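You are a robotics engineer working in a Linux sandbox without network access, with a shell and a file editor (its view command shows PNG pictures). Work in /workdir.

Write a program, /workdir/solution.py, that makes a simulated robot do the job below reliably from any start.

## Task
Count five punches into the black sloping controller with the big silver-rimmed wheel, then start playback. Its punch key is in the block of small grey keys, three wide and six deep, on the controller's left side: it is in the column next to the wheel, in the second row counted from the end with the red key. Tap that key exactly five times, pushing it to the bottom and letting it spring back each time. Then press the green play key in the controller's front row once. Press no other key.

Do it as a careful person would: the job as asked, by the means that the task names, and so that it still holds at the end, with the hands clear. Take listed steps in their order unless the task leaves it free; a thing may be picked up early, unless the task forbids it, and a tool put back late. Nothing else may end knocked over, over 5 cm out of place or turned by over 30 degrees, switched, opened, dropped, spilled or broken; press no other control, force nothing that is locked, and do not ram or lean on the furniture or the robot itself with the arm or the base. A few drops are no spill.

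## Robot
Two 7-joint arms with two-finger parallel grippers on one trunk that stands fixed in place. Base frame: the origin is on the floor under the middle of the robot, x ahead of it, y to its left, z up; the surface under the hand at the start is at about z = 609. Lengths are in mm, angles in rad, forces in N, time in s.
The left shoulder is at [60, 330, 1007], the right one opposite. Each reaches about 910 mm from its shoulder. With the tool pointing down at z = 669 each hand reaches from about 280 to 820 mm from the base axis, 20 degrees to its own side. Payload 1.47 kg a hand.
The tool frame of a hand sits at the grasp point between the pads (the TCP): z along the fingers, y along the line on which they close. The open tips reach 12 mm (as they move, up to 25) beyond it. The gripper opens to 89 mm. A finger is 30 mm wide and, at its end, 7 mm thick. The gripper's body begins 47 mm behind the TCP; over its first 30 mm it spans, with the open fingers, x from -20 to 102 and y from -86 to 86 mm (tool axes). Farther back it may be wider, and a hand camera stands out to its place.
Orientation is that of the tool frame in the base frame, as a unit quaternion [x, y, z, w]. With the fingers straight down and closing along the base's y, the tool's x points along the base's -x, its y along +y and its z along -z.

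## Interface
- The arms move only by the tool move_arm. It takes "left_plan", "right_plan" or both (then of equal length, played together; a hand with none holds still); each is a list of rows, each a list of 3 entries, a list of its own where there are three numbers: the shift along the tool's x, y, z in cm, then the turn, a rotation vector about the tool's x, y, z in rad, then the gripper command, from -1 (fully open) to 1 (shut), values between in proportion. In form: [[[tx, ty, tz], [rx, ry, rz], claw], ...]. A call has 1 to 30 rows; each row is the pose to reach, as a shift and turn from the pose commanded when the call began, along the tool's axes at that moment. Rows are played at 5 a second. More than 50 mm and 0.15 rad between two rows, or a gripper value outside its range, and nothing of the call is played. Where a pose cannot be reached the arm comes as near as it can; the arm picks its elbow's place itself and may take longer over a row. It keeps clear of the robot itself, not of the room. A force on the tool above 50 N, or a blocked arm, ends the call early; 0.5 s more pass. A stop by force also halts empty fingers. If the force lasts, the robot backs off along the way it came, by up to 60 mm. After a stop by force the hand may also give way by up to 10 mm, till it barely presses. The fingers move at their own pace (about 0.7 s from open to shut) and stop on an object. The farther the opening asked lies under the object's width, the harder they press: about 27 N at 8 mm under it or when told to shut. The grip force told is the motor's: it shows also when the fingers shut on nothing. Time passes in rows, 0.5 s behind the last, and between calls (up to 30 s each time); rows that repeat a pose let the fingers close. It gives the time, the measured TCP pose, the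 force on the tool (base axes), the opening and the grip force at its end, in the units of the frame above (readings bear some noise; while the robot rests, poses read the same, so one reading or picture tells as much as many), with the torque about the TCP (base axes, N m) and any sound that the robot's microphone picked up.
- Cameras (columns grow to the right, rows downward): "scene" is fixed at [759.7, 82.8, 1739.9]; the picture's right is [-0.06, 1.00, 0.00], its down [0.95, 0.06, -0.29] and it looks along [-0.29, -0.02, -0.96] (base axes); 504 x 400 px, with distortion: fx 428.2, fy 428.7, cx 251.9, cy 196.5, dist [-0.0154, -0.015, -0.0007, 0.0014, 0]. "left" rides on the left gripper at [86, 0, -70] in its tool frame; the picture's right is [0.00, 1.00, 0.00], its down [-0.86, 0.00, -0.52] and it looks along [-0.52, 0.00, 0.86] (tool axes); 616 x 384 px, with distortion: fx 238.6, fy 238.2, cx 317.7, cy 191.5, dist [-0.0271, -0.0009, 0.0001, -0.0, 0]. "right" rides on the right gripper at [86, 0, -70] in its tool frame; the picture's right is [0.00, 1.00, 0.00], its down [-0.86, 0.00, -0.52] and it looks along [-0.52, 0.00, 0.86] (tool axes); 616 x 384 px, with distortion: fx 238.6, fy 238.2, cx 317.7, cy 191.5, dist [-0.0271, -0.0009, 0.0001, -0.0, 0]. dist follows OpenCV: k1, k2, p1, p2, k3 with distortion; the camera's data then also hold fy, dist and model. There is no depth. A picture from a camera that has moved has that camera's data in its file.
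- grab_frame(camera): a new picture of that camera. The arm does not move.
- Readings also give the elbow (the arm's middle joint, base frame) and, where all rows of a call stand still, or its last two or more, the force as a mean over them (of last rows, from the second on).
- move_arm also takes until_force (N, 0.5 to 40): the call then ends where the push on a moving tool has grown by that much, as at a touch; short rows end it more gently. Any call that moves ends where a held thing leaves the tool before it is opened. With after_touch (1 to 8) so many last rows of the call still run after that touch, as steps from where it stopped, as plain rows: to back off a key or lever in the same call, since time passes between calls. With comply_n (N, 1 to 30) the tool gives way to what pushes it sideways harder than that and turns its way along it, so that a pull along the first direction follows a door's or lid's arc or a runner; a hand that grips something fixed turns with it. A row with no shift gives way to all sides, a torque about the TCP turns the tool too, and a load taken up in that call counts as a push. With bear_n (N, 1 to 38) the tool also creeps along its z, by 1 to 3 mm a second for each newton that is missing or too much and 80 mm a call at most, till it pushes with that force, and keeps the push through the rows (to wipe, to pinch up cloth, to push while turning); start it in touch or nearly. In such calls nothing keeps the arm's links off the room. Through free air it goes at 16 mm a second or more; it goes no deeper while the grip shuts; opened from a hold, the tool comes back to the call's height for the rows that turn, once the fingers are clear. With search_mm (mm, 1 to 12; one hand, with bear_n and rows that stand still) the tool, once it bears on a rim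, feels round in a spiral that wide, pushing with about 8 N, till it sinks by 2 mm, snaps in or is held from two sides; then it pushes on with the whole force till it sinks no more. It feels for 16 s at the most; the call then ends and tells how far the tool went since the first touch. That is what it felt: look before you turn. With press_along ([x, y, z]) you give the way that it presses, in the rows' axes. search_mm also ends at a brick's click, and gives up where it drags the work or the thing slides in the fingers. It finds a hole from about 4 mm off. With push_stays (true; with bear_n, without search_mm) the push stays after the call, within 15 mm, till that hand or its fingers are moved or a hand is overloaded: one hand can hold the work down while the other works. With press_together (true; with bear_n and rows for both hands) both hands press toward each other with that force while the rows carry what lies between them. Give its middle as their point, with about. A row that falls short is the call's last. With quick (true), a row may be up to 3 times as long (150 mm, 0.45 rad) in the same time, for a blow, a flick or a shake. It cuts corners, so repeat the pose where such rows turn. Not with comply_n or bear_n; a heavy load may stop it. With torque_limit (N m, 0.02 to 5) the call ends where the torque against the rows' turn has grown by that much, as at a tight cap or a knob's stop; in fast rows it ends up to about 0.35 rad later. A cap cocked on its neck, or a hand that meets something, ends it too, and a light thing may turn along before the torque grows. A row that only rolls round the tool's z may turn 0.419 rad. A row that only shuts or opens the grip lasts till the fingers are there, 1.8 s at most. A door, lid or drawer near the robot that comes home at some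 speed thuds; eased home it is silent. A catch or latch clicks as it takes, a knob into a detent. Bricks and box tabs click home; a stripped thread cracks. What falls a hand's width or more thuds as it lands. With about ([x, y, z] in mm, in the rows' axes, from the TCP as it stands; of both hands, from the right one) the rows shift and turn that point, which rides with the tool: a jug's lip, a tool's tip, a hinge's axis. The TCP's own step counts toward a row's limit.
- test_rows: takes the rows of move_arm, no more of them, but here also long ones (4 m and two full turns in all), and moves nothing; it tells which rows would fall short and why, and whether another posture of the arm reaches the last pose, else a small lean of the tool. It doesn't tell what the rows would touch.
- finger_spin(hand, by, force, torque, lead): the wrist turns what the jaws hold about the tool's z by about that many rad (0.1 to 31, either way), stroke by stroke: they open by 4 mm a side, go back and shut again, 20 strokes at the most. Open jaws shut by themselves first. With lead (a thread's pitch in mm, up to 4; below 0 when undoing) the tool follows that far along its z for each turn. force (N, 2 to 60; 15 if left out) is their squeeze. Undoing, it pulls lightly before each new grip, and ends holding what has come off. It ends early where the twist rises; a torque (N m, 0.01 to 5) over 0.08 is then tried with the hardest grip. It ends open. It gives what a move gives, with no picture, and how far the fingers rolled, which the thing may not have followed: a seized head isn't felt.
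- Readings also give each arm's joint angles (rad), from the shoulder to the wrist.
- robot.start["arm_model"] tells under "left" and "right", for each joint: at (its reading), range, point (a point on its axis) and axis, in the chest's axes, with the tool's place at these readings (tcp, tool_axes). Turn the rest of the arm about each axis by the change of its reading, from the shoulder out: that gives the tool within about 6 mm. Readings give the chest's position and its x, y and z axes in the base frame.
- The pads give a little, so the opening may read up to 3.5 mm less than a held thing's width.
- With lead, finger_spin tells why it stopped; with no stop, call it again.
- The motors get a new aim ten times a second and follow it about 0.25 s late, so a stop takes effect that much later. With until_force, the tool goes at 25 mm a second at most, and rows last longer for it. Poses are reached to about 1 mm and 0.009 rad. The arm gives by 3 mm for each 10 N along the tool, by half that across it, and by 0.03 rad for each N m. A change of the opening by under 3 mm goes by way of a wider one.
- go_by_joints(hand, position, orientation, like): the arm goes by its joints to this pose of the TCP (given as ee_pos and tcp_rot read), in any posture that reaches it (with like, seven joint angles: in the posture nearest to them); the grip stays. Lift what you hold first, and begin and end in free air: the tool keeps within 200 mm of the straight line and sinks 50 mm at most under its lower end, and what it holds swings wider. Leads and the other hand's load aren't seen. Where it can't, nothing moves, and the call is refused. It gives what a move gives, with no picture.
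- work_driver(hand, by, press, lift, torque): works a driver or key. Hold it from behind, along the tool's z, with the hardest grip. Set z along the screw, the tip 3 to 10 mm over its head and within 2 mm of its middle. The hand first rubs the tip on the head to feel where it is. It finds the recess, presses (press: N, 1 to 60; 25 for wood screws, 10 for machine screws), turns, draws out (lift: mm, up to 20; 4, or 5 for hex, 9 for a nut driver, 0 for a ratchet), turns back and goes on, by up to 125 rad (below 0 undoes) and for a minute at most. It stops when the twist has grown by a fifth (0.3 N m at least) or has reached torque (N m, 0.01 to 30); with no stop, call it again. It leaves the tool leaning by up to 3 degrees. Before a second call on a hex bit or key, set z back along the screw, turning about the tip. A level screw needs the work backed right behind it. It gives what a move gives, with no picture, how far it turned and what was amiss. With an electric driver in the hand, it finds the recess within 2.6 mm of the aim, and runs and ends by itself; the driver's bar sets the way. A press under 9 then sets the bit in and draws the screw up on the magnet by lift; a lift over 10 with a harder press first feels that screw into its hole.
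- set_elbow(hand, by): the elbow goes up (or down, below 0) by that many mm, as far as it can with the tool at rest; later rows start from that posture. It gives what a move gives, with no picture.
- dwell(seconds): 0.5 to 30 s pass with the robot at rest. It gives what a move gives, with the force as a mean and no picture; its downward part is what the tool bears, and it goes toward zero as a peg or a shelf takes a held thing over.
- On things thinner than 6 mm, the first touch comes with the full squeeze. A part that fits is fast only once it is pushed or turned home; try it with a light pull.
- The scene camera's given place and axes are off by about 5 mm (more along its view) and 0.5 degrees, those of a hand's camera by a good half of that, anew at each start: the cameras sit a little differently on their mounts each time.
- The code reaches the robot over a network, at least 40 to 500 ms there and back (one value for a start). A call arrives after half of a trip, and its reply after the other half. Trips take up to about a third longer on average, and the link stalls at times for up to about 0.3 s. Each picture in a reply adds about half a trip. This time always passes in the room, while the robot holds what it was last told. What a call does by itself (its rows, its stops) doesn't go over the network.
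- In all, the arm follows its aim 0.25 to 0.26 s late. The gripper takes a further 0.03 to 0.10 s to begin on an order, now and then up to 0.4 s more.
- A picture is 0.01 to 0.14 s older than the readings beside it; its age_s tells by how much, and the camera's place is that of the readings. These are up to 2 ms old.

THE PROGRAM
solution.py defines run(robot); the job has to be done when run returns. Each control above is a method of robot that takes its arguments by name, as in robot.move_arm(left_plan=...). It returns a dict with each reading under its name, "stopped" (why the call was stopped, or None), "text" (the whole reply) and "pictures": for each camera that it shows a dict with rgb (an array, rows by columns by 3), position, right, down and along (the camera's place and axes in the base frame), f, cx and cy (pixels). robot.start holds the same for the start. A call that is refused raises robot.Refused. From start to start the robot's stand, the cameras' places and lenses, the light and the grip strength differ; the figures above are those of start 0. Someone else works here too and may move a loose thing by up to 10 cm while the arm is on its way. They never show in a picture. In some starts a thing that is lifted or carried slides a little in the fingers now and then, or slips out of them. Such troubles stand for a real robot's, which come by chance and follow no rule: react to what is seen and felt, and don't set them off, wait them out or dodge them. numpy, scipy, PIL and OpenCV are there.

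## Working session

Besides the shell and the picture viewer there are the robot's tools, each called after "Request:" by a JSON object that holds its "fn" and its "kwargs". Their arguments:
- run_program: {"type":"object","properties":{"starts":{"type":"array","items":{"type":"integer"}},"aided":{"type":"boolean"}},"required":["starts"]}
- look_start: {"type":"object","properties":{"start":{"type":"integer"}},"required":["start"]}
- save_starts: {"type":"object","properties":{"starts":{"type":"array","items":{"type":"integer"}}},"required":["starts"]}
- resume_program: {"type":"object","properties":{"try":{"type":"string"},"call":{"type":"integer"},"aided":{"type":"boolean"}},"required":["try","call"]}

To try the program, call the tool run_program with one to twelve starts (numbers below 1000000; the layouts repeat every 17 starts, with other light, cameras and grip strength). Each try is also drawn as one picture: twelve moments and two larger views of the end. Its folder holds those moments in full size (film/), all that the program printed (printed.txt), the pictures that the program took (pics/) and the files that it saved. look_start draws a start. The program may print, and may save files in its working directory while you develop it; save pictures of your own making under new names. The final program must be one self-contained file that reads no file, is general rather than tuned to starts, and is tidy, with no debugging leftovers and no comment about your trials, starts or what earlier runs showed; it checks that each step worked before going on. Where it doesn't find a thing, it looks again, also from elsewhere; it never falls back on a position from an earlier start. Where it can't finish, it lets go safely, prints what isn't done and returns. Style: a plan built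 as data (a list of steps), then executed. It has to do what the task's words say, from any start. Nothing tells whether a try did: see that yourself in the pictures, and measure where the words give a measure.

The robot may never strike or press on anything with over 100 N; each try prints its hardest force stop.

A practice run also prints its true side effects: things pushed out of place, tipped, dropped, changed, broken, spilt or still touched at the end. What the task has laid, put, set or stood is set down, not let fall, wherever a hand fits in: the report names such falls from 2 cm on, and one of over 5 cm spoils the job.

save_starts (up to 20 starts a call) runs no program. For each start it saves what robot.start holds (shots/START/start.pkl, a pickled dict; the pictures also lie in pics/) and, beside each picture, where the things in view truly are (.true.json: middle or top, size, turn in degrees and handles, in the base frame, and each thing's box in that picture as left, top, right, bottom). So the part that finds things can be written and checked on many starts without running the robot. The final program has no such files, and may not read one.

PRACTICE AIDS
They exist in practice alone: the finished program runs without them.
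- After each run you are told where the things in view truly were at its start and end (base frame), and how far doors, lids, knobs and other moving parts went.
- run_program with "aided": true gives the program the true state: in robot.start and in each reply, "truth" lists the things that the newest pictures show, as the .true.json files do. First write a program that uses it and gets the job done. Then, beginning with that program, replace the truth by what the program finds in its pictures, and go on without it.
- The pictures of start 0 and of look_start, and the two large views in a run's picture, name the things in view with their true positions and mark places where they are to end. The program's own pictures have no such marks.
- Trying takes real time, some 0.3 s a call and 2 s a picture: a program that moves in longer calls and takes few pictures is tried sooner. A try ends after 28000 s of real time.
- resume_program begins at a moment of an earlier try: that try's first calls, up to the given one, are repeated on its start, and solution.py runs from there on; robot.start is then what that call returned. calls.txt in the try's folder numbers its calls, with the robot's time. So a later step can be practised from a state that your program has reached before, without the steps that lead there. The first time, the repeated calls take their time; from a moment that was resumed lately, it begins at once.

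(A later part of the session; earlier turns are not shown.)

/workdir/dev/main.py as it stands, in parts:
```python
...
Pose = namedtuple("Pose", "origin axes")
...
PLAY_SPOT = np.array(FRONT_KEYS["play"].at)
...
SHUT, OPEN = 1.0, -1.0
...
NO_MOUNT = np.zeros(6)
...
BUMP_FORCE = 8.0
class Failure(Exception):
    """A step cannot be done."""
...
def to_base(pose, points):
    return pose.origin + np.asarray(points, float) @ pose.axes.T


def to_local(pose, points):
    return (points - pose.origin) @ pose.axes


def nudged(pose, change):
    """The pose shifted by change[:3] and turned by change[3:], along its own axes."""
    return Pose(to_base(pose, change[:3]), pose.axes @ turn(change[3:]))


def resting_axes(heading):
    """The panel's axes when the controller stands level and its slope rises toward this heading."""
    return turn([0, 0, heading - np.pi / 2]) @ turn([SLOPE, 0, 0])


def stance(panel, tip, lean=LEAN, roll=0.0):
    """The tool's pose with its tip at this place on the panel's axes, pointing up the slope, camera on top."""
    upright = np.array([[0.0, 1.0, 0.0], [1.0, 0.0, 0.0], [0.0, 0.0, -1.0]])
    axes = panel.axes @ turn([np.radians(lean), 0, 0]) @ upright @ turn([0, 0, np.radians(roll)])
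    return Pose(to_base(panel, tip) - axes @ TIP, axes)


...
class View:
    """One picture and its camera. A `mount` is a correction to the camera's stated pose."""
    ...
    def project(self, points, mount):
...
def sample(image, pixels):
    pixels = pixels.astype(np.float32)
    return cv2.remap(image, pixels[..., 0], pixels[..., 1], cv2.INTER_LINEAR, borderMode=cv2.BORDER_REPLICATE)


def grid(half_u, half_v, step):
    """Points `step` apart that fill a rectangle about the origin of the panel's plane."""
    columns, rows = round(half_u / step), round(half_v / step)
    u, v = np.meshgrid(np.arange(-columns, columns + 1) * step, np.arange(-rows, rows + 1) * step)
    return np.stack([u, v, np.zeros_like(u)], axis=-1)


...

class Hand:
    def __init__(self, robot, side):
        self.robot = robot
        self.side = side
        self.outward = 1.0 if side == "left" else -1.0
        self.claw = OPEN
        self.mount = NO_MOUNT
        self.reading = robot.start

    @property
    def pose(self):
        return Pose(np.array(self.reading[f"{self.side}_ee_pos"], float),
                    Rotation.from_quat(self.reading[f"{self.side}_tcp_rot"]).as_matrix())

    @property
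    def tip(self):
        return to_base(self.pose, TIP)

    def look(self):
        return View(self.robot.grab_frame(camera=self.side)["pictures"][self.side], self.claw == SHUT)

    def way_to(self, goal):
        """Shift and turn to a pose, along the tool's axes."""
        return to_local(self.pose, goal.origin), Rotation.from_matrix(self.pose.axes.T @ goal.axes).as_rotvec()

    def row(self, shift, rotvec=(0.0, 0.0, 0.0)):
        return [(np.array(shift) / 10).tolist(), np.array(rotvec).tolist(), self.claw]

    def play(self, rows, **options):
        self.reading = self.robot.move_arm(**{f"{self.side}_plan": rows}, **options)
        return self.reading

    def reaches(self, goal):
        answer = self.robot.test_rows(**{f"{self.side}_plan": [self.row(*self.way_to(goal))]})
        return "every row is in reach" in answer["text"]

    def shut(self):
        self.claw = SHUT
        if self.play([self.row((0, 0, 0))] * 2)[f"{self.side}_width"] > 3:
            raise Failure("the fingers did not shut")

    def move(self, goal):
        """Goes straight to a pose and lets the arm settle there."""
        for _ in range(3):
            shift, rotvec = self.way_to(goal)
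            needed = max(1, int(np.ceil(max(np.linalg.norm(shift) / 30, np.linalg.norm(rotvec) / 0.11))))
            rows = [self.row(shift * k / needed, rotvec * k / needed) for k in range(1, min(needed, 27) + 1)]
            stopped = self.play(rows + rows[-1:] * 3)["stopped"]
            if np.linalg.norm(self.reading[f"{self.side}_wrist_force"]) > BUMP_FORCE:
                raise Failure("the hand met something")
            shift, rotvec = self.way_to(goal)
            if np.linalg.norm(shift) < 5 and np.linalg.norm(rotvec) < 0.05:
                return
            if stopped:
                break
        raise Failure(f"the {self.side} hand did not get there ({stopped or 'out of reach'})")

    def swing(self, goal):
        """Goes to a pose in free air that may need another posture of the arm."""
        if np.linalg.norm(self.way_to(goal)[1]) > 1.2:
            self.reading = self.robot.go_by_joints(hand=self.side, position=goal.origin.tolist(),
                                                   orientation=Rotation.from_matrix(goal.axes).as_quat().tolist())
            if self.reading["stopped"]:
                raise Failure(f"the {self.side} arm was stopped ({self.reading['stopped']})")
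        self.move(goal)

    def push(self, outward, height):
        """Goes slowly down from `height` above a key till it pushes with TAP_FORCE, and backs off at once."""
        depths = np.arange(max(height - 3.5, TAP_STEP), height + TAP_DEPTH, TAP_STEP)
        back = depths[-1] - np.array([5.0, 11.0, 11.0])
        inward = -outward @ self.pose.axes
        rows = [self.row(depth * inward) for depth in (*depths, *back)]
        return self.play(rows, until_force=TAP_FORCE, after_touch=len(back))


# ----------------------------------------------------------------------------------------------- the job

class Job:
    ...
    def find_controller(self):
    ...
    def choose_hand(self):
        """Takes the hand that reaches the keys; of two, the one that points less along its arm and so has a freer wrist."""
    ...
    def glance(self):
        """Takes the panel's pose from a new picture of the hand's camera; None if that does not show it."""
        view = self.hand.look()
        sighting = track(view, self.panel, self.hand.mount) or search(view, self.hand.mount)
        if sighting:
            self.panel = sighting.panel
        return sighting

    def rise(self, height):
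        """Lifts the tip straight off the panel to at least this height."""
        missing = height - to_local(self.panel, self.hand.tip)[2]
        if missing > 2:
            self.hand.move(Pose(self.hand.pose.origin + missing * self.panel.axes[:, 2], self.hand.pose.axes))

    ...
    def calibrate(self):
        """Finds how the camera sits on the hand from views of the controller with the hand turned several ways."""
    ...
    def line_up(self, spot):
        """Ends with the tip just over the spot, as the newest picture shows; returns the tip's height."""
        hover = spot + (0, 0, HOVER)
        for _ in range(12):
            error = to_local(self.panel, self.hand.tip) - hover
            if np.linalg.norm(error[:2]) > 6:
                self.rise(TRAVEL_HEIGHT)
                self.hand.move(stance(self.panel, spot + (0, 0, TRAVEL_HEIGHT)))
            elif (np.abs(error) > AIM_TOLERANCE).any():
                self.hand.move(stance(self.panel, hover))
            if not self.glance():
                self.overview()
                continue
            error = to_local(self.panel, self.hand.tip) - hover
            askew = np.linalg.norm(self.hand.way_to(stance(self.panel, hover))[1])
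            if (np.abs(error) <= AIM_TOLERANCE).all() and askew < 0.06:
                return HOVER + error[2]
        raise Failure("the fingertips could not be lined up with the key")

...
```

```bash
cd /workdir; python - <<'E'
s=open('dev/main.py').read()
a=s.index('class Hand:'); b=s.index('# ----------------------------------------------------------------------------------------------- the job')
s=s[:a]+'''class Hand:
    """One arm. Rows count from the pose last commanded, so that pose is kept beside the measured one."""

    def __init__(self, robot, side):
        self.robot = robot
        self.side = side
        self.outward = 1.0 if side == "left" else -1.0
        self.claw = OPEN
        self.mount = NO_MOUNT
        self.reading = robot.start
        self.aim = self.pose

    @property
    def pose(self):
        return Pose(np.array(self.reading[f"{self.side}_ee_pos"], float),
                    Rotation.from_quat(self.reading[f"{self.side}_tcp_rot"]).as_matrix())

    @property
    def tip(self):
        return to_base(self.pose, TIP)

    def look(self):
        return View(self.robot.grab_frame(camera=self.side)["pictures"][self.side], self.claw == SHUT)

    def is_at(self, goal):
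        way = between(self.pose, goal)
        return np.linalg.norm(way[:3]) < 4 and np.linalg.norm(way[3:]) < 0.04

    def note(self, reading, aim):
        self.reading = reading
        self.aim = aim if self.is_at(aim) and not reading["stopped"] else self.pose

    def follow(self, poses, **options):
        """Passes through these poses in one call, one to a row."""
        ways = [between(self.aim, pose) for pose in poses]
        rows = [[(way[:3] / 10).tolist(), way[3:].tolist(), self.claw] for way in ways]
        self.note(self.robot.move_arm(**{f"{self.side}_plan": rows}, **options), poses[-1])
        return self.reading

    def shut(self):
        self.claw = SHUT
        if self.follow([self.aim] * 2)[f"{self.side}_width"] > 3:
            raise Failure("the fingers did not shut")

    def move(self, goal):
        """Goes straight to a pose and lets the arm settle there."""
        for _ in range(3):
            way = between(self.aim, goal)
            needed = max(1, int(np.ceil(max(np.linalg.norm(way[:3]) / 30, np.linalg.norm(way[3:]) / 0.11))))
            poses = [nudged(self.aim, way * k / needed) for k in range(1, min(needed, 27) + 1)]
            stopped = self.follow(poses + poses[-1:] * 3)["stopped"]
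            if np.linalg.norm(self.reading[f"{self.side}_wrist_force"]) > BUMP_FORCE:
                raise Failure("the hand met something")
            if self.is_at(goal):
                return
            if stopped:
                break
        raise Failure(f"the {self.side} hand did not get there ({stopped or 'out of reach'})")

    def swing(self, goal):
        """Goes to a pose in free air that may need another posture of the arm."""
        if np.linalg.norm(between(self.aim, goal)[3:]) > 1.2:
            self.note(self.robot.go_by_joints(hand=self.side, position=goal.origin.tolist(),
                                              orientation=Rotation.from_matrix(goal.axes).as_quat().tolist()), goal)
            if self.reading["stopped"]:
                raise Failure(f"the {self.side} arm was stopped ({self.reading['stopped']})")
        self.move(goal)


'''+s[b:]
s=s.replace('''def resting_axes(heading):''','''def between(pose, goal):
    """The change by which a pose has to be nudged to become the goal."""
    return np.r_[to_local(pose, goal.origin), Rotation.from_matrix(pose.axes.T @ goal.axes).as_rotvec()]


def resting_axes(heading):''')
s=s.replace("askew = np.linalg.norm(self.hand.way_to(stance(self.panel, hover))[1])","askew = np.linalg.norm(between(self.hand.pose, stance(self.panel, hover))[3:])")
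s=s.replace("self.hand.move(Pose(self.hand.pose.origin + missing * self.panel.axes[:, 2], self.hand.pose.axes))","self.hand.move(Pose(self.hand.aim.origin + missing * self.panel.axes[:, 2], self.hand.aim.axes))")
open('dev/main.py','w').write(s)
E
cat > dev/explib.py <<'E'

class Exp:
    def __init__(s,robot):
        np.set_printoptions(precision=1,suppress=True,linewidth=200)
        s.job=job=Job(robot); job.find_controller(); job.choose_hand(); job.calibrate(); s.h=job.hand
        s.out=open('exp.txt','w'); s.rng=np.random.default_rng(1)
    def P(s,*a): print(*a,file=s.out,flush=True)
    def n(s): return (s.h.reading.get('heard') or '').count('click')
    def keys(s): return {q['name']:q['now'] for q in s.h.reading.get('truth',[]) if abs(q.get('now',0))>0.01 and 'key' in q['name']}
    def key(s): return max(s.keys().values(),default=0.)
    def tip(s): return to_local(s.job.panel,s.h.tip)
    def F(s): return np.array(s.h.reading[s.h.side+'_wrist_force'])@s.job.panel.axes
    def setup(s,lean,roll,tip,spot):
        global TIP
        job,h=s.job,s.h
        job.rise(35)
        TIP=np.array(tip,float); stance.__defaults__=(lean,roll)
        spot=np.array(spot,float)
        h.move(stance(job.panel,spot+(0,0,35))); assert job.glance()
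        h.move(stance(job.panel,spot+(0,0,7))); assert job.glance()
    def go(s,places,**kw): return s.h.follow([stance(s.job.panel,p) for p in places],**kw)
    def series(s,tag,spot,heights,count=30,slant=0.,contact=-1.3,every=3,**kw):
        def place(z): return np.add(spot,(0,np.tan(np.radians(slant))*(z-contact),z))
        res=[]; tips=[]; stops=0; t0=s.h.reading['time_s']; p0=s.job.panel
        for k in range(count):
            if k%every==0: s.go([place(heights[-1])]*2)
            s.go([place(z) for z in heights],**kw); res.append(s.n()); tips.append(s.tip()-place(heights[-1]))
            if s.h.reading['stopped']:
                stops+=1; s.go([place(heights[-1])]*2)
            if k%every==every-1: assert s.job.glance()
        s.P(tag,heights,slant or '',kw or '','clicks',''.join(map(str,res)),'stops',stops,'moved',to_local(p0,s.job.panel.origin),'err',np.mean(tips,0),np.std(tips,0))
E
cat > dev/exp6.py <<'E'

def run(robot):
    e=Exp(robot); z=np.zeros(3)
    e.setup(30.,-40.,(-15,-7,25),z)
    e.series('1',z,(4.5,-0.5,-5.5,-5.5,-0.5,4.5,7),24)
    e.series('2',z,(3.5,0.5,-2.5,-5.5,-5.5,-2.5,0.5,7),24)
    e.series('3',z,(1.5,-5.5,-5.5,1.5,7),24)
    e.series('4',z,(4,-1,-6,7),24)
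    e.series('5',z,(4.5,-0.5,-5.5,-5.5,7),24)
    e.series('6',z,(3,-2,-7,-7,7),24)
    e.series('7',z,(-5.5,-5.5,7),24)
E
cat dev/main.py dev/explib.py dev/exp6.py > solution.py
```

```text
(no output)
```

Request:
{"fn": "run_program", "kwargs": {"starts": [0,1,2], "aided": true}}

```text
start 0: the program ran to its end; ended at 461 s after 298 calls; force stops 1, the hardest at 50 N; side effects: none; picture: runs/016_start0/film.png
truly, at the start (base frame, mm): play key middle [781.0, -9.0, 847.0], slid to -0.0 (shut 0.0, open 2.0); space key middle [670.0, -230.0, 789.0], slid to -0.0 (shut 0.0, open 2.0); alt key middle [671.0, -159.0, 789.0], slid to -0.0 (shut 0.0, open 2.0); meta key middle [671.0, -133.0, 789.0], slid to -0.0 (shut 0.0, open 2.0); alt key middle [669.0, -300.0, 789.0], slid to -0.0 (shut 0.0, open 2.0); letter b key middle [690.0, -221.0, 791.0], slid to -0.0 (shut 0.0, open 2.0); letter v key middle [690.0, -203.0, 791.0], slid to -0.0 (shut 0.0, open 2.0); letter n key middle [690.0, -240.0, 791.0], slid to -0.0 (shut 0.0, open 2.0); letter c key middle [690.0, -184.0, 791.0], slid to -0.0 (shut 0.0, open 2.0); letter m key middle [689.0, -259.0, 791.0], slid to -0.0 (shut 0.0, open 2.0); ctrl key middle [671.0, -107.0, 789.0], slid to -0.0 (shut 0.0, open 2.0); menu key middle [669.0, -326.0, 789.0], slid to -0.0 (shut 0.0, open 2.0); letter x key middle [690.0, -165.0, 791.0], slid to -0.0 (shut 0.0, open 2.0); comma key middle [689.0, -278.0, 791.0], slid to -0.0 (shut 0.0, open 2.0); letter z key middle [691.0, -146.0, 791.0], slid to -0.0 (shut 0.0, open 2.0); full stop key middle [689.0, -297.0, 791.0], slid to -0.0 (shut 0.0, open 2.0)
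truly, at the end (base frame, mm): nudge key middle [828.0, 41.0, 861.0], slid to -0.0 (shut 0.0, open 2.0); replace key middle [813.0, 38.0, 856.0], slid to -0.0 (shut 0.0, open 2.0); write key middle [843.0, 44.0, 867.0], slid to -0.0 (shut 0.0, open 2.0); trim key middle [825.0, 57.0, 861.0], slid to -0.0 (shut 0.0, open 2.0); drop key middle [810.0, 54.0, 856.0], slid to -0.0 (shut 0.0, open 2.0); read key middle [839.0, 60.0, 867.0], slid to -0.0 (shut 0.0, open 2.0); solo key middle [861.0, 32.0, 872.0], slid to -0.0 (shut 0.0, open 2.0); controller mute key middle [858.0, 47.0, 872.0], slid to -0.0 (shut 0.0, open 2.0); stop key middle [791.0, 19.0, 847.0], slid to -0.0 (shut 0.0, open 2.0); arm key middle [854.0, 63.0, 872.0], slid to -0.0 (shut 0.0, open 2.0); record key middle [786.0, 44.0, 847.0], slid to -0.0 (shut 0.0, open 2.0); bars key middle [876.0, 35.0, 877.0], slid to -0.0 (shut 0.0, open 2.0); click key middle [872.0, 50.0, 877.0], slid to -0.0 (shut 0.0, open 2.0); jog wheel middle [850.0, -23.0, 870.0], turned to -0.0 degrees (shut 0.0, open 360.0); loop key middle [869.0, 66.0, 877.0], slid to -0.0 (shut 0.0, open 2.0); bank back key middle [884.0, 15.0, 879.0], slid to -0.0 (shut 0.0, open 2.0)
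truly, parts that move: play key slides from 0 (shut) to 2 (open) mm: -0 at the start, -0 to -0 on the way, -0 at the end; space key slides from 0 (shut) to 2 (open) mm: -0 at the start, -0 to -0 on the way, -0 at the end; alt key slides from 0 (shut) to 2 (open) mm: -0 at the start, -0 to -0 on the way, -0 at the end; meta key slides from 0 (shut) to 2 (open) mm: -0 at the start, -0 to -0 on the way, -0 at the end; letter b key slides from 0 (shut) to 2 (open) mm: -0 at the start, -0 to -0 on the way, -0 at the end; letter v key slides from 0 (shut) to 2 (open) mm: -0 at the start, -0 to -0 on the way, -0 at the end; letter n key slides from 0 (shut) to 2 (open) mm: -0 at the start, -0 to -0 on the way, -0 at the end; letter c key slides from 0 (shut) to 2 (open) mm: -0 at the start, -0 to -0 on the way, -0 at the end

start 1: the program ran to its end; ended at 387 s after 299 calls; force stops 2, the hardest at 50 N; side effects: none; picture: runs/016_start1/film.png
truly, at the start (base frame, mm): play key middle [731.0, -9.0, 847.0], slid to -0.0 (shut 0.0, open 2.0); alt key middle [621.0, -159.0, 789.0], slid to -0.0 (shut 0.0, open 2.0); meta key middle [621.0, -133.0, 789.0], slid to -0.0 (shut 0.0, open 2.0); ctrl key middle [621.0, -107.0, 789.0], slid to -0.0 (shut 0.0, open 2.0); space key middle [620.0, -230.0, 789.0], slid to -0.0 (shut 0.0, open 2.0); letter x key middle [640.0, -165.0, 791.0], slid to -0.0 (shut 0.0, open 2.0); letter z key middle [641.0, -146.0, 791.0], slid to -0.0 (shut 0.0, open 2.0); letter c key middle [640.0, -184.0, 791.0], slid to -0.0 (shut 0.0, open 2.0); shift key middle [641.0, -115.0, 791.0], slid to -0.0 (shut 0.0, open 2.0); letter v key middle [640.0, -203.0, 791.0], slid to -0.0 (shut 0.0, open 2.0); letter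 b key middle [640.0, -221.0, 791.0], slid to -0.0 (shut 0.0, open 2.0); letter s key middle [659.0, -156.0, 793.0], slid to -0.0 (shut 0.0, open 2.0); letter n key middle [640.0, -240.0, 791.0], slid to -0.0 (shut 0.0, open 2.0); letter d key middle [658.0, -175.0, 793.0], slid to -0.0 (shut 0.0, open 2.0); letter a key middle [659.0, -137.0, 793.0], slid to -0.0 (shut 0.0, open 2.0); letter f key middle [658.0, -193.0, 793.0], slid to -0.0 (shut 0.0, open 2.0)
truly, at the end (base frame, mm): play key middle [750.0, -6.0, 847.0], slid to -0.0 (shut 0.0, open 2.0); nudge key middle [782.0, 41.0, 861.0], slid to -0.0 (shut 0.0, open 2.0); replace key middle [767.0, 38.0, 856.0], slid to -0.0 (shut 0.0, open 2.0); write key middle [797.0, 43.0, 867.0], slid to -0.0 (shut 0.0, open 2.0); trim key middle [779.0, 56.0, 861.0], slid to -0.0 (shut 0.0, open 2.0); drop key middle [764.0, 54.0, 856.0], slid to -0.0 (shut 0.0, open 2.0); read key middle [794.0, 59.0, 867.0], slid to -0.0 (shut 0.0, open 2.0); controller mute key middle [812.0, 46.0, 872.0], slid to -0.0 (shut 0.0, open 2.0); solo key middle [815.0, 31.0, 872.0], slid to -0.0 (shut 0.0, open 2.0); arm key middle [809.0, 62.0, 872.0], slid to -0.0 (shut 0.0, open 2.0); stop key middle [745.0, 19.0, 847.0], slid to -0.0 (shut 0.0, open 2.0); record key middle [740.0, 44.0, 847.0], slid to -0.0 (shut 0.0, open 2.0); click key middle [827.0, 49.0, 877.0], slid to -0.0 (shut 0.0, open 2.0); bars key middle [830.0, 33.0, 877.0], slid to -0.0 (shut 0.0, open 2.0); loop key middle [824.0, 65.0, 877.0], slid to -0.0 (shut 0.0, open 2.0); jog wheel middle [803.0, -24.0, 870.0], turned to -0.0 degrees (shut 0.0, open 360.0)
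truly, parts that move: play key slides from 0 (shut) to 2 (open) mm: -0 at the start, -0 to -0 on the way, -0 at the end; alt key slides from 0 (shut) to 2 (open) mm: -0 at the start, -0 to -0 on the way, -0 at the end; meta key slides from 0 (shut) to 2 (open) mm: -0 at the start, -0 to -0 on the way, -0 at the end; ctrl key slides from 0 (shut) to 2 (open) mm: -0 at the start, -0 to -0 on the way, -0 at the end; space key slides from 0 (shut) to 2 (open) mm: -0 at the start, -0 to -0 on the way, -0 at the end; letter x key slides from 0 (shut) to 2 (open) mm: -0 at the start, -0 to -0 on the way, -0 at the end; letter z key slides from 0 (shut) to 2 (open) mm: -0 at the start, -0 to -0 on the way, -0 at the end; letter c key slides from 0 (shut) to 2 (open) mm: -0 at the start, -0 to -0 on the way, -0 at the end

start 2: the program ran to its end; ended at 395 s after 297 calls; force stops 0; side effects: none; picture: runs/016_start2/film.png
truly, at the start (base frame, mm): punch key middle [763.0, -24.0, 861.0], slid to -0.0 (shut 0.0, open 2.0); play key middle [731.0, -59.0, 847.0], slid to -0.0 (shut 0.0, open 2.0); trackpad middle [635.0, 149.0, 784.0], turned -87.0 degrees; c two piano key middle [488.0, 103.0, 670.0], turned to -0.0 degrees (shut 0.0, open 3.0); c sharp two piano key middle [523.0, 91.0, 678.0], turned to -0.0 degrees (shut 0.0, open 3.0); synth power switch middle [613.0, 160.0, 702.0], turned to 14.0 degrees (shut -14.0, open 14.0); d two piano key middle [487.0, 78.0, 670.0], turned to -0.0 degrees (shut 0.0, open 3.0); d sharp two piano key middle [523.0, 64.0, 678.0], turned to -0.0 degrees (shut 0.0, open 3.0); e two piano key middle [488.0, 52.0, 670.0], turned to -0.0 degrees (shut 0.0, open 3.0); record key middle [717.0, -10.0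, 847.0], slid to -0.0 (shut 0.0, open 2.0); f two piano key middle [487.0, 33.0, 670.0], turned to -0.0 degrees (shut 0.0, open 3.0); drop key middle [740.0, 2.0, 856.0], slid to -0.0 (shut 0.0, open 2.0); f sharp two piano key middle [523.0, 22.0, 678.0], turned to -0.0 degrees (shut 0.0, open 3.0); pitch wheel middle [616.0, 101.0, 685.0], turned to 0.0 degrees (shut -35.0, open 35.0); trim key middle [755.0, 6.0, 861.0], slid to -0.0 (shut 0.0, open 2.0); g two piano key middle [486.0, 8.0, 670.0], turned to -0.0 degrees (shut 0.0, open 3.0)
truly, at the end (base frame, mm): nudge key middle [765.0, -8.0, 861.0], slid to -0.0 (shut 0.0, open 2.0); touch key middle [783.0, -20.0, 867.0], slid to -0.0 (shut 0.0, open 2.0); controller shift key middle [754.0, -28.0, 856.0], slid to -0.0 (shut 0.0, open 2.0); write key middle [779.0, -5.0, 867.0], slid to -0.0 (shut 0.0, open 2.0); replace key middle [750.0, -12.0, 856.0], slid to -0.0 (shut 0.0, open 2.0); trim key middle [760.0, 7.0, 861.0], slid to -0.0 (shut 0.0, open 2.0); read key middle [775.0, 11.0, 867.0], slid to -0.0 (shut 0.0, open 2.0); drop key middle [746.0, 3.0, 856.0], slid to -0.0 (shut 0.0, open 2.0); solo key middle [798.0, -16.0, 872.0], slid to -0.0 (shut 0.0, open 2.0); controller mute key middle [794.0, -1.0, 872.0], slid to -0.0 (shut 0.0, open 2.0); arm key middle [790.0, 15.0, 872.0], slid to -0.0 (shut 0.0, open 2.0); stop key middle [729.0, -33.0, 847.0], slid to -0.0 (shut 0.0, open 2.0); bars key middle [812.0, -12.0, 877.0], slid to -0.0 (shut 0.0, open 2.0); record key middle [722.0, -8.0, 847.0], slid to -0.0 (shut 0.0, open 2.0); click key middle [808.0, 3.0, 877.0], slid to -0.0 (shut 0.0, open 2.0); loop key middle [804.0, 19.0, 877.0], slid to -0.0 (shut 0.0, open 2.0)
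truly, parts that move: punch key slides from 0 (shut) to 2 (open) mm: -0 at the start, -0 to -0 on the way, -0 at the end; play key slides from 0 (shut) to 2 (open) mm: -0 at the start, -0 to -0 on the way, -0 at the end; c two piano key turns from 0 (shut) to 3 (open) degrees: -0 at the start, -0 to -0 on the way, -0 at the end; c sharp two piano key turns from 0 (shut) to 3 (open) degrees: -0 at the start, -0 to -0 on the way, -0 at the end; synth power switch turns from -14 (shut) to 14 (open) degrees: 14 at the start, 14 to 14 on the way, 14 at the end; d two piano key turns from 0 (shut) to 3 (open) degrees: -0 at the start, -0 to -0 on the way, -0 at the end; d sharp two piano key turns from 0 (shut) to 3 (open) degrees: -0 at the start, -0 to -0 on the way, -0 at the end; e two piano key turns from 0 (shut) to 3 (open) degrees: -0 at the start, -0 to -0 on the way, -0 at the end
```

```bash
cd /workdir; for d in runs/016_*; do echo $d; cat $d/exp.txt; tail -3 $d/printed.txt; done
```

```text
runs/016_start0
1 (4.5, -0.5, -5.5, -5.5, -0.5, 4.5, 7)   clicks 211111111111111121211111 stops 0 moved [ 0.6  0.4 -0.2] err [-0.3 -0.  -0.4] [0.5 0.3 0.6]
2 (3.5, 0.5, -2.5, -5.5, -5.5, -2.5, 0.5, 7)   clicks 121111111111211121112111 stops 0 moved [-0.3  0.4 -0.2] err [-0.4 -0.1 -0.6] [0.5 0.4 0.5]
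3 (1.5, -5.5, -5.5, 1.5, 7)   clicks 111111111111111111111111 stops 0 moved [0.6 0.6 0.1] err [-0.4 -0.1 -0.3] [0.5 0.6 0.4]
4 (4, -1, -6, 7)   clicks 112111122111111111112211 stops 0 moved [ 0.1  0.4 -0.4] err [-0.1  0.1 -0.8] [0.5 0.6 0.6]
5 (4.5, -0.5, -5.5, -5.5, 7)   clicks 111112121121111122113111 stops 0 moved [ 0.1  0.2 -0.1] err [-0.   0.1 -0.3] [0.5 0.6 0.8]
6 (3, -2, -7, -7, 7)   clicks 221111111111112111111111 stops 0 moved [0.2 0.2 0.2] err [-0.6  0.3 -0.6] [0.5 0.5 0.7]
7 (-5.5, -5.5, 7)   clicks 131111111111111111111111 stops 1 moved [ 3.8 14.  -5.1] err [-0.5 -0.5 -1.9] [0.5 0.5 1.8]
runs/016_start1
1 (4.5, -0.5, -5.5, -5.5, -0.5, 4.5, 7)   clicks 112111111111212111111111 stops 0 moved [0.2 0.3 0.1] err [-0.2 -0.2 -0.2] [0.3 0.3 0.3]
2 (3.5, 0.5, -2.5, -5.5, -5.5, -2.5, 0.5, 7)   clicks 111221211111211111111212 stops 0 moved [-0.   0.  -0.4] err [-0.3 -0.1  0. ] [0.3 0.3 0.3]
3 (1.5, -5.5, -5.5, 1.5, 7)   clicks 111111211111121111111111 stops 0 moved [ 0.3  0.5 -0.2] err [-0.1 -0.   0.1] [0.3 0.3 0.4]
4 (4, -1, -6, 7)   clicks 111111111211211111211111 stops 0 moved [ 0.   0.3 -0.2] err [-0.1 -0.1 -0.1] [0.4 0.3 0.3]
5 (4.5, -0.5, -5.5, -5.5, 7)   clicks 211211111111111111111111 stops 0 moved [ 0.2  0.4 -0.2] err [-0.  -0.2  0. ] [0.3 0.4 0.4]
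6 (3, -2, -7, -7, 7)   clicks 111111111111121111112121 stops 0 moved [ 0.3  0.2 -0.3] err [-0.  -0.3  0. ] [0.4 0.4 0.5]
7 (-5.5, -5.5, 7)   clicks 112111111111111111111121 stops 2 moved [ 6.  17.6 -6.1] err [-0.6 -0.5 -1.5] [0.6 0.5 2.3]
runs/016_start2
1 (4.5, -0.5, -5.5, -5.5, -0.5, 4.5, 7)   clicks 111111111112112111111131 stops 0 moved [ 0.3  0.1 -0.2] err [ 0.2 -0.1 -0. ] [0.6 0.6 0.4]
2 (3.5, 0.5, -2.5, -5.5, -5.5, -2.5, 0.5, 7)   clicks 111121212212212111122121 stops 0 moved [0.1 0.1 0.1] err [-0.3 -0.1  0. ] [0.6 0.6 0.6]
3 (1.5, -5.5, -5.5, 1.5, 7)   clicks 112111111111221111212111 stops 0 moved [ 0.1  0.5 -0.5] err [0.1 0.2 0.2] [0.7 0.6 0.7]
4 (4, -1, -6, 7)   clicks 111111201111102111222211 stops 0 moved [0.2 0.7 0.3] err [-0.6 -0.   0.3] [0.7 1.  0.7]
5 (4.5, -0.5, -5.5, -5.5, 7)   clicks 212312211212111112211111 stops 0 moved [-0.1  0.1 -0.4] err [-0.2 -0.2 -0. ] [0.7 0.7 0.7]
6 (3, -2, -7, -7, 7)   clicks 311111121111111111111111 stops 0 moved [ 0.4  0.2 -0.1] err [-0.5 -0.3  0.3] [0.9 0.8 1.1]
7 (-5.5, -5.5, 7)   clicks 111112111111211122111111 stops 0 moved [ 0.4  3.  -0.8] err [-0.9  0.4  0.4] [0.9 0.9 1.1]
```

```bash
cd /workdir; cat >> dev/explib.py <<'E'
    def display(s,label):
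        g=s.job.glance() 
        view=g.view if g else s.h.look()
        pts=np.array([30.,86.,-2.5])+grid(75,10,0.25)[::-1]
        im=sample(view.rgb,view.project(to_base(s.job.panel,pts),s.h.mount))[:,:,::-1].astype(np.uint8)
        im=np.hstack([im,np.zeros((im.shape[0],160,3),np.uint8)]); cv2.putText(im,label,(605,50),0,0.7,(255,255,255),2)
        s.ims=getattr(s,'ims',[])+[im]; cv2.imwrite('disp.png',np.vstack(s.ims))
E
cat > dev/exp7.py <<'E'

def run(robot):
    e=Exp(robot); spot=np.array([0,64.,0])
    global TIP
    job,h=e.job,e.h
    TIP=np.array((-15,-7,25.)); stance.__defaults__=(30.,-40.)
    h.move(stance(job.panel,(0,0,35))); job.glance()
    h.move(stance(job.panel,(0,0,12))); job.glance()
    h.move(stance(job.panel,spot+(0,0,12)))
    total=0
    for k in range(14):
        e.go([spot+(0,0,7)]*2)
        e.go([spot+(0,0,z) for z in (3.5,0.5,-2.5,-5.5,-5.5,-2.5,0.5,7)]); n=e.n(); total+=n
        h.move(stance(job.panel,(0,10,20)))
        e.display(f'{k+1}: {n} {total}'); e.P(k+1,n,total)
        h.move(stance(job.panel,spot+(0,0,12)))
E
cat dev/main.py dev/explib.py dev/exp7.py > solution.py
```

```text
(no output)
```

Request:
{"fn": "run_program", "kwargs": {"starts": [2], "aided": true}}

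```text
start 2: the program ran to its end; ended at 130 s after 90 calls; force stops 0; side effects: ctl marker was pressed out of turn; picture: runs/017_start2/film.png
truly, at the start (base frame, mm): punch key middle [763.0, -24.0, 861.0], slid to -0.0 (shut 0.0, open 2.0); play key middle [731.0, -59.0, 847.0], slid to -0.0 (shut 0.0, open 2.0); trackpad middle [635.0, 149.0, 784.0], turned -87.0 degrees; c two piano key middle [488.0, 103.0, 670.0], turned to -0.0 degrees (shut 0.0, open 3.0); c sharp two piano key middle [523.0, 91.0, 678.0], turned to -0.0 degrees (shut 0.0, open 3.0); synth power switch middle [613.0, 160.0, 702.0], turned to 14.0 degrees (shut -14.0, open 14.0); d two piano key middle [487.0, 78.0, 670.0], turned to -0.0 degrees (shut 0.0, open 3.0); d sharp two piano key middle [523.0, 64.0, 678.0], turned to -0.0 degrees (shut 0.0, open 3.0); e two piano key middle [488.0, 52.0, 670.0], turned to -0.0 degrees (shut 0.0, open 3.0); record key middle [717.0, -10.0, 847.0], slid to -0.0 (shut 0.0, open 2.0); f two piano key middle [487.0, 33.0, 670.0], turned to -0.0 degrees (shut 0.0, open 3.0); drop key middle [740.0, 2.0, 856.0], slid to -0.0 (shut 0.0, open 2.0); f sharp two piano key middle [523.0, 22.0, 678.0], turned to -0.0 degrees (shut 0.0, open 3.0); pitch wheel middle [616.0, 101.0, 685.0], turned to 0.0 degrees (shut -35.0, open 35.0); trim key middle [755.0, 6.0, 861.0], slid to -0.0 (shut 0.0, open 2.0); g two piano key middle [486.0, 8.0, 670.0], turned to -0.0 degrees (shut 0.0, open 3.0)
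truly, at the end (base frame, mm): punch key middle [764.0, -24.0, 861.0], slid to -0.0 (shut 0.0, open 2.0); marker key middle [822.0, -8.0, 882.0], slid to -0.0 (shut 0.0, open 2.0); undo key middle [817.0, 8.0, 882.0], slid to -0.0 (shut 0.0, open 2.0); bars key middle [807.0, -12.0, 877.0], slid to -0.0 (shut 0.0, open 2.0); click key middle [803.0, 4.0, 877.0], slid to -0.0 (shut 0.0, open 2.0); track back key middle [829.0, -27.0, 883.0], slid to -0.0 (shut 0.0, open 2.0); bank back key middle [818.0, -31.0, 879.0], slid to -0.0 (shut 0.0, open 2.0); save key middle [813.0, 23.0, 882.0], slid to -0.0 (shut 0.0, open 2.0); solo key middle [793.0, -16.0, 872.0], slid to -0.0 (shut 0.0, open 2.0); loop key middle [798.0, 19.0, 877.0], slid to -0.0 (shut 0.0, open 2.0); controller mute key middle [788.0, -1.0, 872.0], slid to -0.0 (shut 0.0, open 2.0); track on key middle [834.0, -42.0, 883.0], slid to -0.0 (shut 0.0, open 2.0); arm key middle [784.0, 15.0, 872.0], slid to -0.0 (shut 0.0, open 2.0); bank on key middle [822.0, -45.0, 879.0], slid to -0.0 (shut 0.0, open 2.0); touch key middle [778.0, -20.0, 867.0], slid to -0.0 (shut 0.0, open 2.0); write key middle [774.0, -5.0, 867.0], slid to -0.0 (shut 0.0, open 2.0)
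truly, parts that move: punch key slides from 0 (shut) to 2 (open) mm: -0 at the start, -0 to -0 on the way, -0 at the end; play key slides from 0 (shut) to 2 (open) mm: -0 at the start, -0 to -0 on the way, -0 at the end; c two piano key turns from 0 (shut) to 3 (open) degrees: -0 at the start, -0 to -0 on the way, -0 at the end; c sharp two piano key turns from 0 (shut) to 3 (open) degrees: -0 at the start, -0 to -0 on the way, -0 at the end; synth power switch turns from -14 (shut) to 14 (open) degrees: 14 at the start, 14 to 14 on the way, 14 at the end; d two piano key turns from 0 (shut) to 3 (open) degrees: -0 at the start, -0 to -0 on the way, -0 at the end; d sharp two piano key turns from 0 (shut) to 3 (open) degrees: -0 at the start, -0 to -0 on the way, -0 at the end; e two piano key turns from 0 (shut) to 3 (open) degrees: -0 at the start, -0 to -0 on the way, -0 at the end
```

View /workdir/runs/017_start2/disp.png

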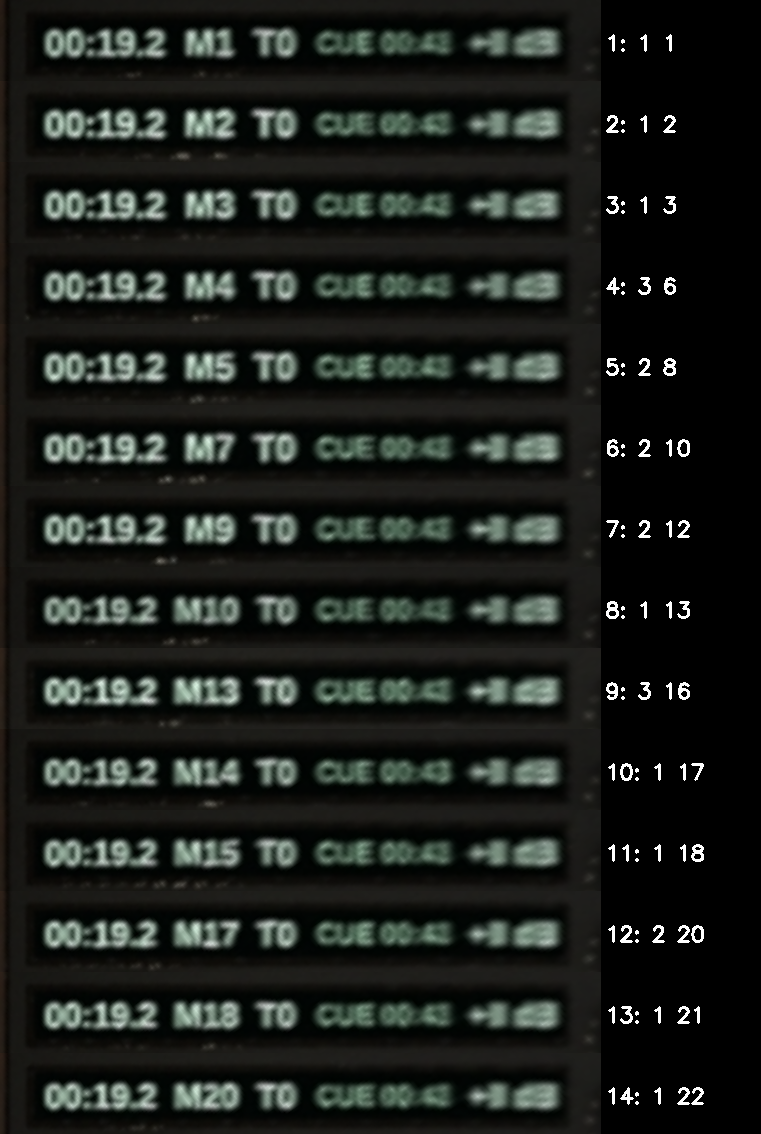

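```bash
cd /workdir; cat > dev/exp8.py <<'E'

def run(robot):
    global TIP
    e=Exp(robot); z=np.zeros(3); h=e.h; job=e.job
    V2=(3.5,0.5,-2.5,-5.5,-5.5,-2.5,0.5,7)
    def blind(tag,poses,count=30,claws=None):
        res=[]; h.follow(poses[-1:]*3)
        for k in range(count):
            h.follow(poses); res.append(e.n())
            if h.reading['stopped']: res.append('!'); break
        e.P(tag,''.join(map(str,res)))
    def setup(lean,roll,tip,spot):
        global TIP
        job.rise(35); TIP=np.array((-15,-7,25.)); stance.__defaults__=(30.,0.)
        h.claw=SHUT; p0=job.panel; h.move(stance(job.panel,(0,-30,35))); job.glance(); e.P('   moved',to_local(p0,job.panel.origin))
        TIP=np.array(tip,float); stance.__defaults__=(lean,roll)
        h.move(stance(job.panel,np.add(spot,(0,0,35)))); h.move(stance(job.panel,np.add(spot,(0,0,7))))
    S=lambda spot,hs,du=0:[stance(job.panel,np.add(spot,(du*(x+2),0,x))) for x in hs]
    setup(30.,0.,(-15,0,25),PLAY_SPOT); blind('play edge',S(PLAY_SPOT,V2))
    setup(30.,-40.,(-15,-7,25),PLAY_SPOT); blind('play corner',S(PLAY_SPOT,V2))
    blind('play corner slant u',S(PLAY_SPOT,V2,1.0))
    setup(30.,-40.,(-15,-11,25),z); h.claw=1-2*8/89; h.follow([h.aim]*5); e.P(h.reading['left_width']); blind('punch open 8',S(z,V2))
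    setup(17.,-40.,(-15,-7,25),z); blind('punch lean 17',S(z,V2))
    setup(52.,-25.,(-15,-7,25),z); blind('punch lean 52',S(z,V2))
    setup(30.,-40.,(-15,-7,25),z); blind('punch base',S(z,V2))
    # gripper driven
    spot=PLAY_SPOT
    setup(35.,-70.,(-15,-7-2-4,25),spot)
    w=lambda mm:1-2*mm/89
    h.claw=w(4); h.follow([h.aim]*5); h.move(stance(job.panel,spot+(0,0,-1.5)))
    e.P('width',h.reading['left_width'],e.tip()-spot,e.keys(),e.n())
    zero=[[0,0,0],[0,0,0]]
    for k in range(3):
        r=robot.move_arm(left_plan=[zero+[w(22)]]*2); e.h.reading=r; e.P('open',r['left_width'],e.tip()-spot,e.F(),e.keys(),e.n(),r['time_s'])
        r=robot.move_arm(left_plan=[zero+[w(4)]]*2); e.h.reading=r; e.P('shut',r['left_width'],e.tip()-spot,e.F(),e.keys(),e.n(),r['time_s'])
    res=[]
    for k in range(30):
        h.reading=robot.move_arm(left_plan=[zero+[w(22)]]*2+[zero+[w(4)]]*2); res.append(e.n())
    e.P('gripper',''.join(map(str,res)),e.tip()-spot)
    setup(30.,-40.,(-15,-7,25),z)
E
cat dev/main.py dev/explib.py dev/exp8.py > solution.py
```

```text
(no output)
```

Request:
{"fn": "run_program", "kwargs": {"starts": [2], "aided": true}}

```text
start 2: the program ran to its end; ended at 628 s after 308 calls; force stops 0; side effects: none; picture: runs/018_start2/film.png
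truly, at the start (base frame, mm): punch key middle [763.0, -24.0, 861.0], slid to -0.0 (shut 0.0, open 2.0); play key middle [731.0, -59.0, 847.0], slid to -0.0 (shut 0.0, open 2.0); trackpad middle [635.0, 149.0, 784.0], turned -87.0 degrees; c two piano key middle [488.0, 103.0, 670.0], turned to -0.0 degrees (shut 0.0, open 3.0); c sharp two piano key middle [523.0, 91.0, 678.0], turned to -0.0 degrees (shut 0.0, open 3.0); synth power switch middle [613.0, 160.0, 702.0], turned to 14.0 degrees (shut -14.0, open 14.0); d two piano key middle [487.0, 78.0, 670.0], turned to -0.0 degrees (shut 0.0, open 3.0); d sharp two piano key middle [523.0, 64.0, 678.0], turned to -0.0 degrees (shut 0.0, open 3.0); e two piano key middle [488.0, 52.0, 670.0], turned to -0.0 degrees (shut 0.0, open 3.0); record key middle [717.0, -10.0, 847.0], slid to -0.0 (shut 0.0, open 2.0); f two piano key middle [487.0, 33.0, 670.0], turned to -0.0 degrees (shut 0.0, open 3.0); drop key middle [740.0, 2.0, 856.0], slid to -0.0 (shut 0.0, open 2.0); f sharp two piano key middle [523.0, 22.0, 678.0], turned to -0.0 degrees (shut 0.0, open 3.0); pitch wheel middle [616.0, 101.0, 685.0], turned to 0.0 degrees (shut -35.0, open 35.0); trim key middle [755.0, 6.0, 861.0], slid to -0.0 (shut 0.0, open 2.0); g two piano key middle [486.0, 8.0, 670.0], turned to -0.0 degrees (shut 0.0, open 3.0)
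truly, at the end (base frame, mm): punch key middle [766.0, -24.0, 861.0], slid to -0.0 (shut 0.0, open 2.0); play key middle [734.0, -59.0, 847.0], slid to -0.0 (shut 0.0, open 2.0); nudge key middle [762.0, -9.0, 861.0], slid to -0.0 (shut 0.0, open 2.0); touch key middle [781.0, -20.0, 867.0], slid to -0.0 (shut 0.0, open 2.0); write key middle [776.0, -5.0, 867.0], slid to -0.0 (shut 0.0, open 2.0); controller shift key middle [752.0, -28.0, 856.0], slid to -0.0 (shut 0.0, open 2.0); replace key middle [747.0, -13.0, 856.0], slid to -0.0 (shut 0.0, open 2.0); trim key middle [757.0, 6.0, 861.0], slid to -0.0 (shut 0.0, open 2.0); read key middle [772.0, 11.0, 867.0], slid to -0.0 (shut 0.0, open 2.0); solo key middle [795.0, -16.0, 872.0], slid to -0.0 (shut 0.0, open 2.0); controller mute key middle [791.0, -1.0, 872.0], slid to -0.0 (shut 0.0, open 2.0); drop key middle [743.0, 2.0, 856.0], slid to -0.0 (shut 0.0, open 2.0); arm key middle [786.0, 15.0, 872.0], slid to -0.0 (shut 0.0, open 2.0); bars key middle [810.0, -12.0, 877.0], slid to -0.0 (shut 0.0, open 2.0); click key middle [805.0, 4.0, 877.0], slid to -0.0 (shut 0.0, open 2.0); record key middle [720.0, -10.0, 847.0], slid to -0.0 (shut 0.0, open 2.0)
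truly, parts that move: punch key slides from 0 (shut) to 2 (open) mm: -0 at the start, -0 to -0 on the way, -0 at the end; play key slides from 0 (shut) to 2 (open) mm: -0 at the start, -0 to 1.5 on the way, -0 at the end; c two piano key turns from 0 (shut) to 3 (open) degrees: -0 at the start, -0 to -0 on the way, -0 at the end; c sharp two piano key turns from 0 (shut) to 3 (open) degrees: -0 at the start, -0 to -0 on the way, -0 at the end; synth power switch turns from -14 (shut) to 14 (open) degrees: 14 at the start, 14 to 14 on the way, 14 at the end; d two piano key turns from 0 (shut) to 3 (open) degrees: -0 at the start, -0 to -0 on the way, -0 at the end; d sharp two piano key turns from 0 (shut) to 3 (open) degrees: -0 at the start, -0 to -0 on the way, -0 at the end; e two piano key turns from 0 (shut) to 3 (open) degrees: -0 at the start, -0 to -0 on the way, -0 at the end
```

```bash
cd /workdir; for d in runs/018_*; do echo $d; cat $d/exp.txt; tail -3 $d/printed.txt; done
```

```text
runs/018_start2
   moved [-0.2  0.1  0.3]
play edge 222112212112213412232333122231
   moved [ 0.   0.5 -0.4]
play corner 221312121121122121213211211111
play corner slant u 224132221232222424122322131222
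   moved [ 0.2  0.3 -0.2]
8.2
punch open 8 111111111211112321111221121121
   moved [0.1 0.3 0.2]
punch lean 17 211412222122313113223122121122
   moved [0.1 0.1 0.1]
punch lean 52 111111111111211111311111111121
   moved [ 0.1  0.4 -0.3]
punch base 211111111111212311211112011211
   moved [-0.1 -0.  -0.2]
width 4.1 [-0.6 -0.7 -1.3] {} 0
open 21.6 [-0.2 -0.7 -0.8] [ 0.9 -0.5  1.3] {'play key': 1.5} 2 557.0
shut 3.4 [-0.3 -0.7 -0.9] [-0.   0.1 -0.4] {} 0 558.1
open 21.5 [ 0.  -0.6 -0.4] [0.2 0.8 1.1] {'play key': 1.1} 1 559.5
shut 4.8 [ 0.  -1.  -1.4] [0.5 0.1 1. ] {} 1 560.7
open 21.5 [ 0.2 -0.9 -0.9] [0.5 0.9 1.5] {'play key': 1.5} 1 561.9
shut 3.5 [ 0.2 -1.  -1. ] [-0.8 -0.5  0.1] {} 0 563.2
gripper 222321122221233231313121112113 [ 0.6 -0.6 -0.9]
   moved [ 0.2  1.  -0.3]
```

```bash
cd /workdir; cat >> dev/explib.py <<'E'
    def blind(s,tag,poses,count=30,**kw):
        h=s.h; res=[]; h.follow(poses[-1:]*3)
        for k in range(count):
            h.follow(poses,**kw); res.append(s.n())
            if h.reading['stopped'] and not kw: res.append('!'); break
        s.P(tag,''.join(str(r) if r=='!' or r<10 else f'({r})' for r in res))
    def pose_for(s,lean,roll,tip,spot):
        global TIP
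        job,h=s.job,s.h
        job.rise(35); TIP=np.array((-15,-7,25.)); stance.__defaults__=(30.,0.)
        h.claw=SHUT; p0=job.panel; h.move(stance(job.panel,(0,-30,35))); assert job.glance(); m=to_local(p0,job.panel.origin)
        if np.abs(m).max()>0.8: s.P('   moved',m)
        TIP=np.array(tip,float); stance.__defaults__=(lean,roll)
        h.move(stance(job.panel,np.add(spot,(0,0,35)))); h.move(stance(job.panel,np.add(spot,(0,0,7))))
    def S(s,spot,hs,du=0,dv=0): return [stance(s.job.panel,np.add(spot,(du*(x+2),dv*(x+2),x))) for x in hs]
    def probe(s,spot,hs=(1,0,-1,-2,-3,-4,-5)):
        for x in hs:
            s.h.follow(s.S(spot,(x,x))); s.P('    ',x,s.tip()-spot,s.F(),s.keys(),s.n())
        s.h.follow(s.S(spot,(7,7))); s.P('    q',np.array(s.h.reading[s.h.side+'_joint angles']))
E
cat > dev/exp9.py <<'E'

def run(robot):
    e=Exp(robot); z=np.zeros(3); h=e.h; job=e.job
    V2=(3.5,0.5,-2.5,-5.5,-5.5,-2.5,0.5,7)
    e.pose_for(30.,-40.,(-15,-7,25),PLAY_SPOT)
    at=lambda u,n:stance(job.panel,PLAY_SPOT+(u,0,n))
    n=0.5; ks=[]
    while True:
        n-=0.3; ks=[]
        for u in (-5,0,5,0): h.follow([at(u,n)]*2); ks.append(e.key())
        e.P('depth',n,ks)
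        if np.mean(ks)>0.12: break
    for rows in (12,6,3,1):
        us=list(np.linspace(-6,6,rows+1)[1:])+[6]+list(np.linspace(6,-6,rows+1)[1:])+[-6]
        e.blind(f'slide {60/rows} mm/s',[at(u,n) for u in us],12)
    for rows in (12,3,1):
        us=list(np.linspace(-6,6,rows+1)[1:])+[6]+list(np.linspace(6,-6,rows+1)[1:])+[-6]
        e.blind(f'deep slide {60/rows} mm/s',[at(u,n-3.5) for u in us],4)
    for lean,roll in ((52.,-25.),(62.,-20.),(52.,-50.),(42.,-30.)):
        e.pose_for(lean,roll,(-15,-7,25),z); e.probe(z); e.blind(f'punch {lean} {roll}',e.S(z,V2),40)
    e.pose_for(30.,-40.,(-15,-7,25),z)
E
cat dev/main.py dev/explib.py dev/exp9.py > solution.py
```

```text
(no output)
```

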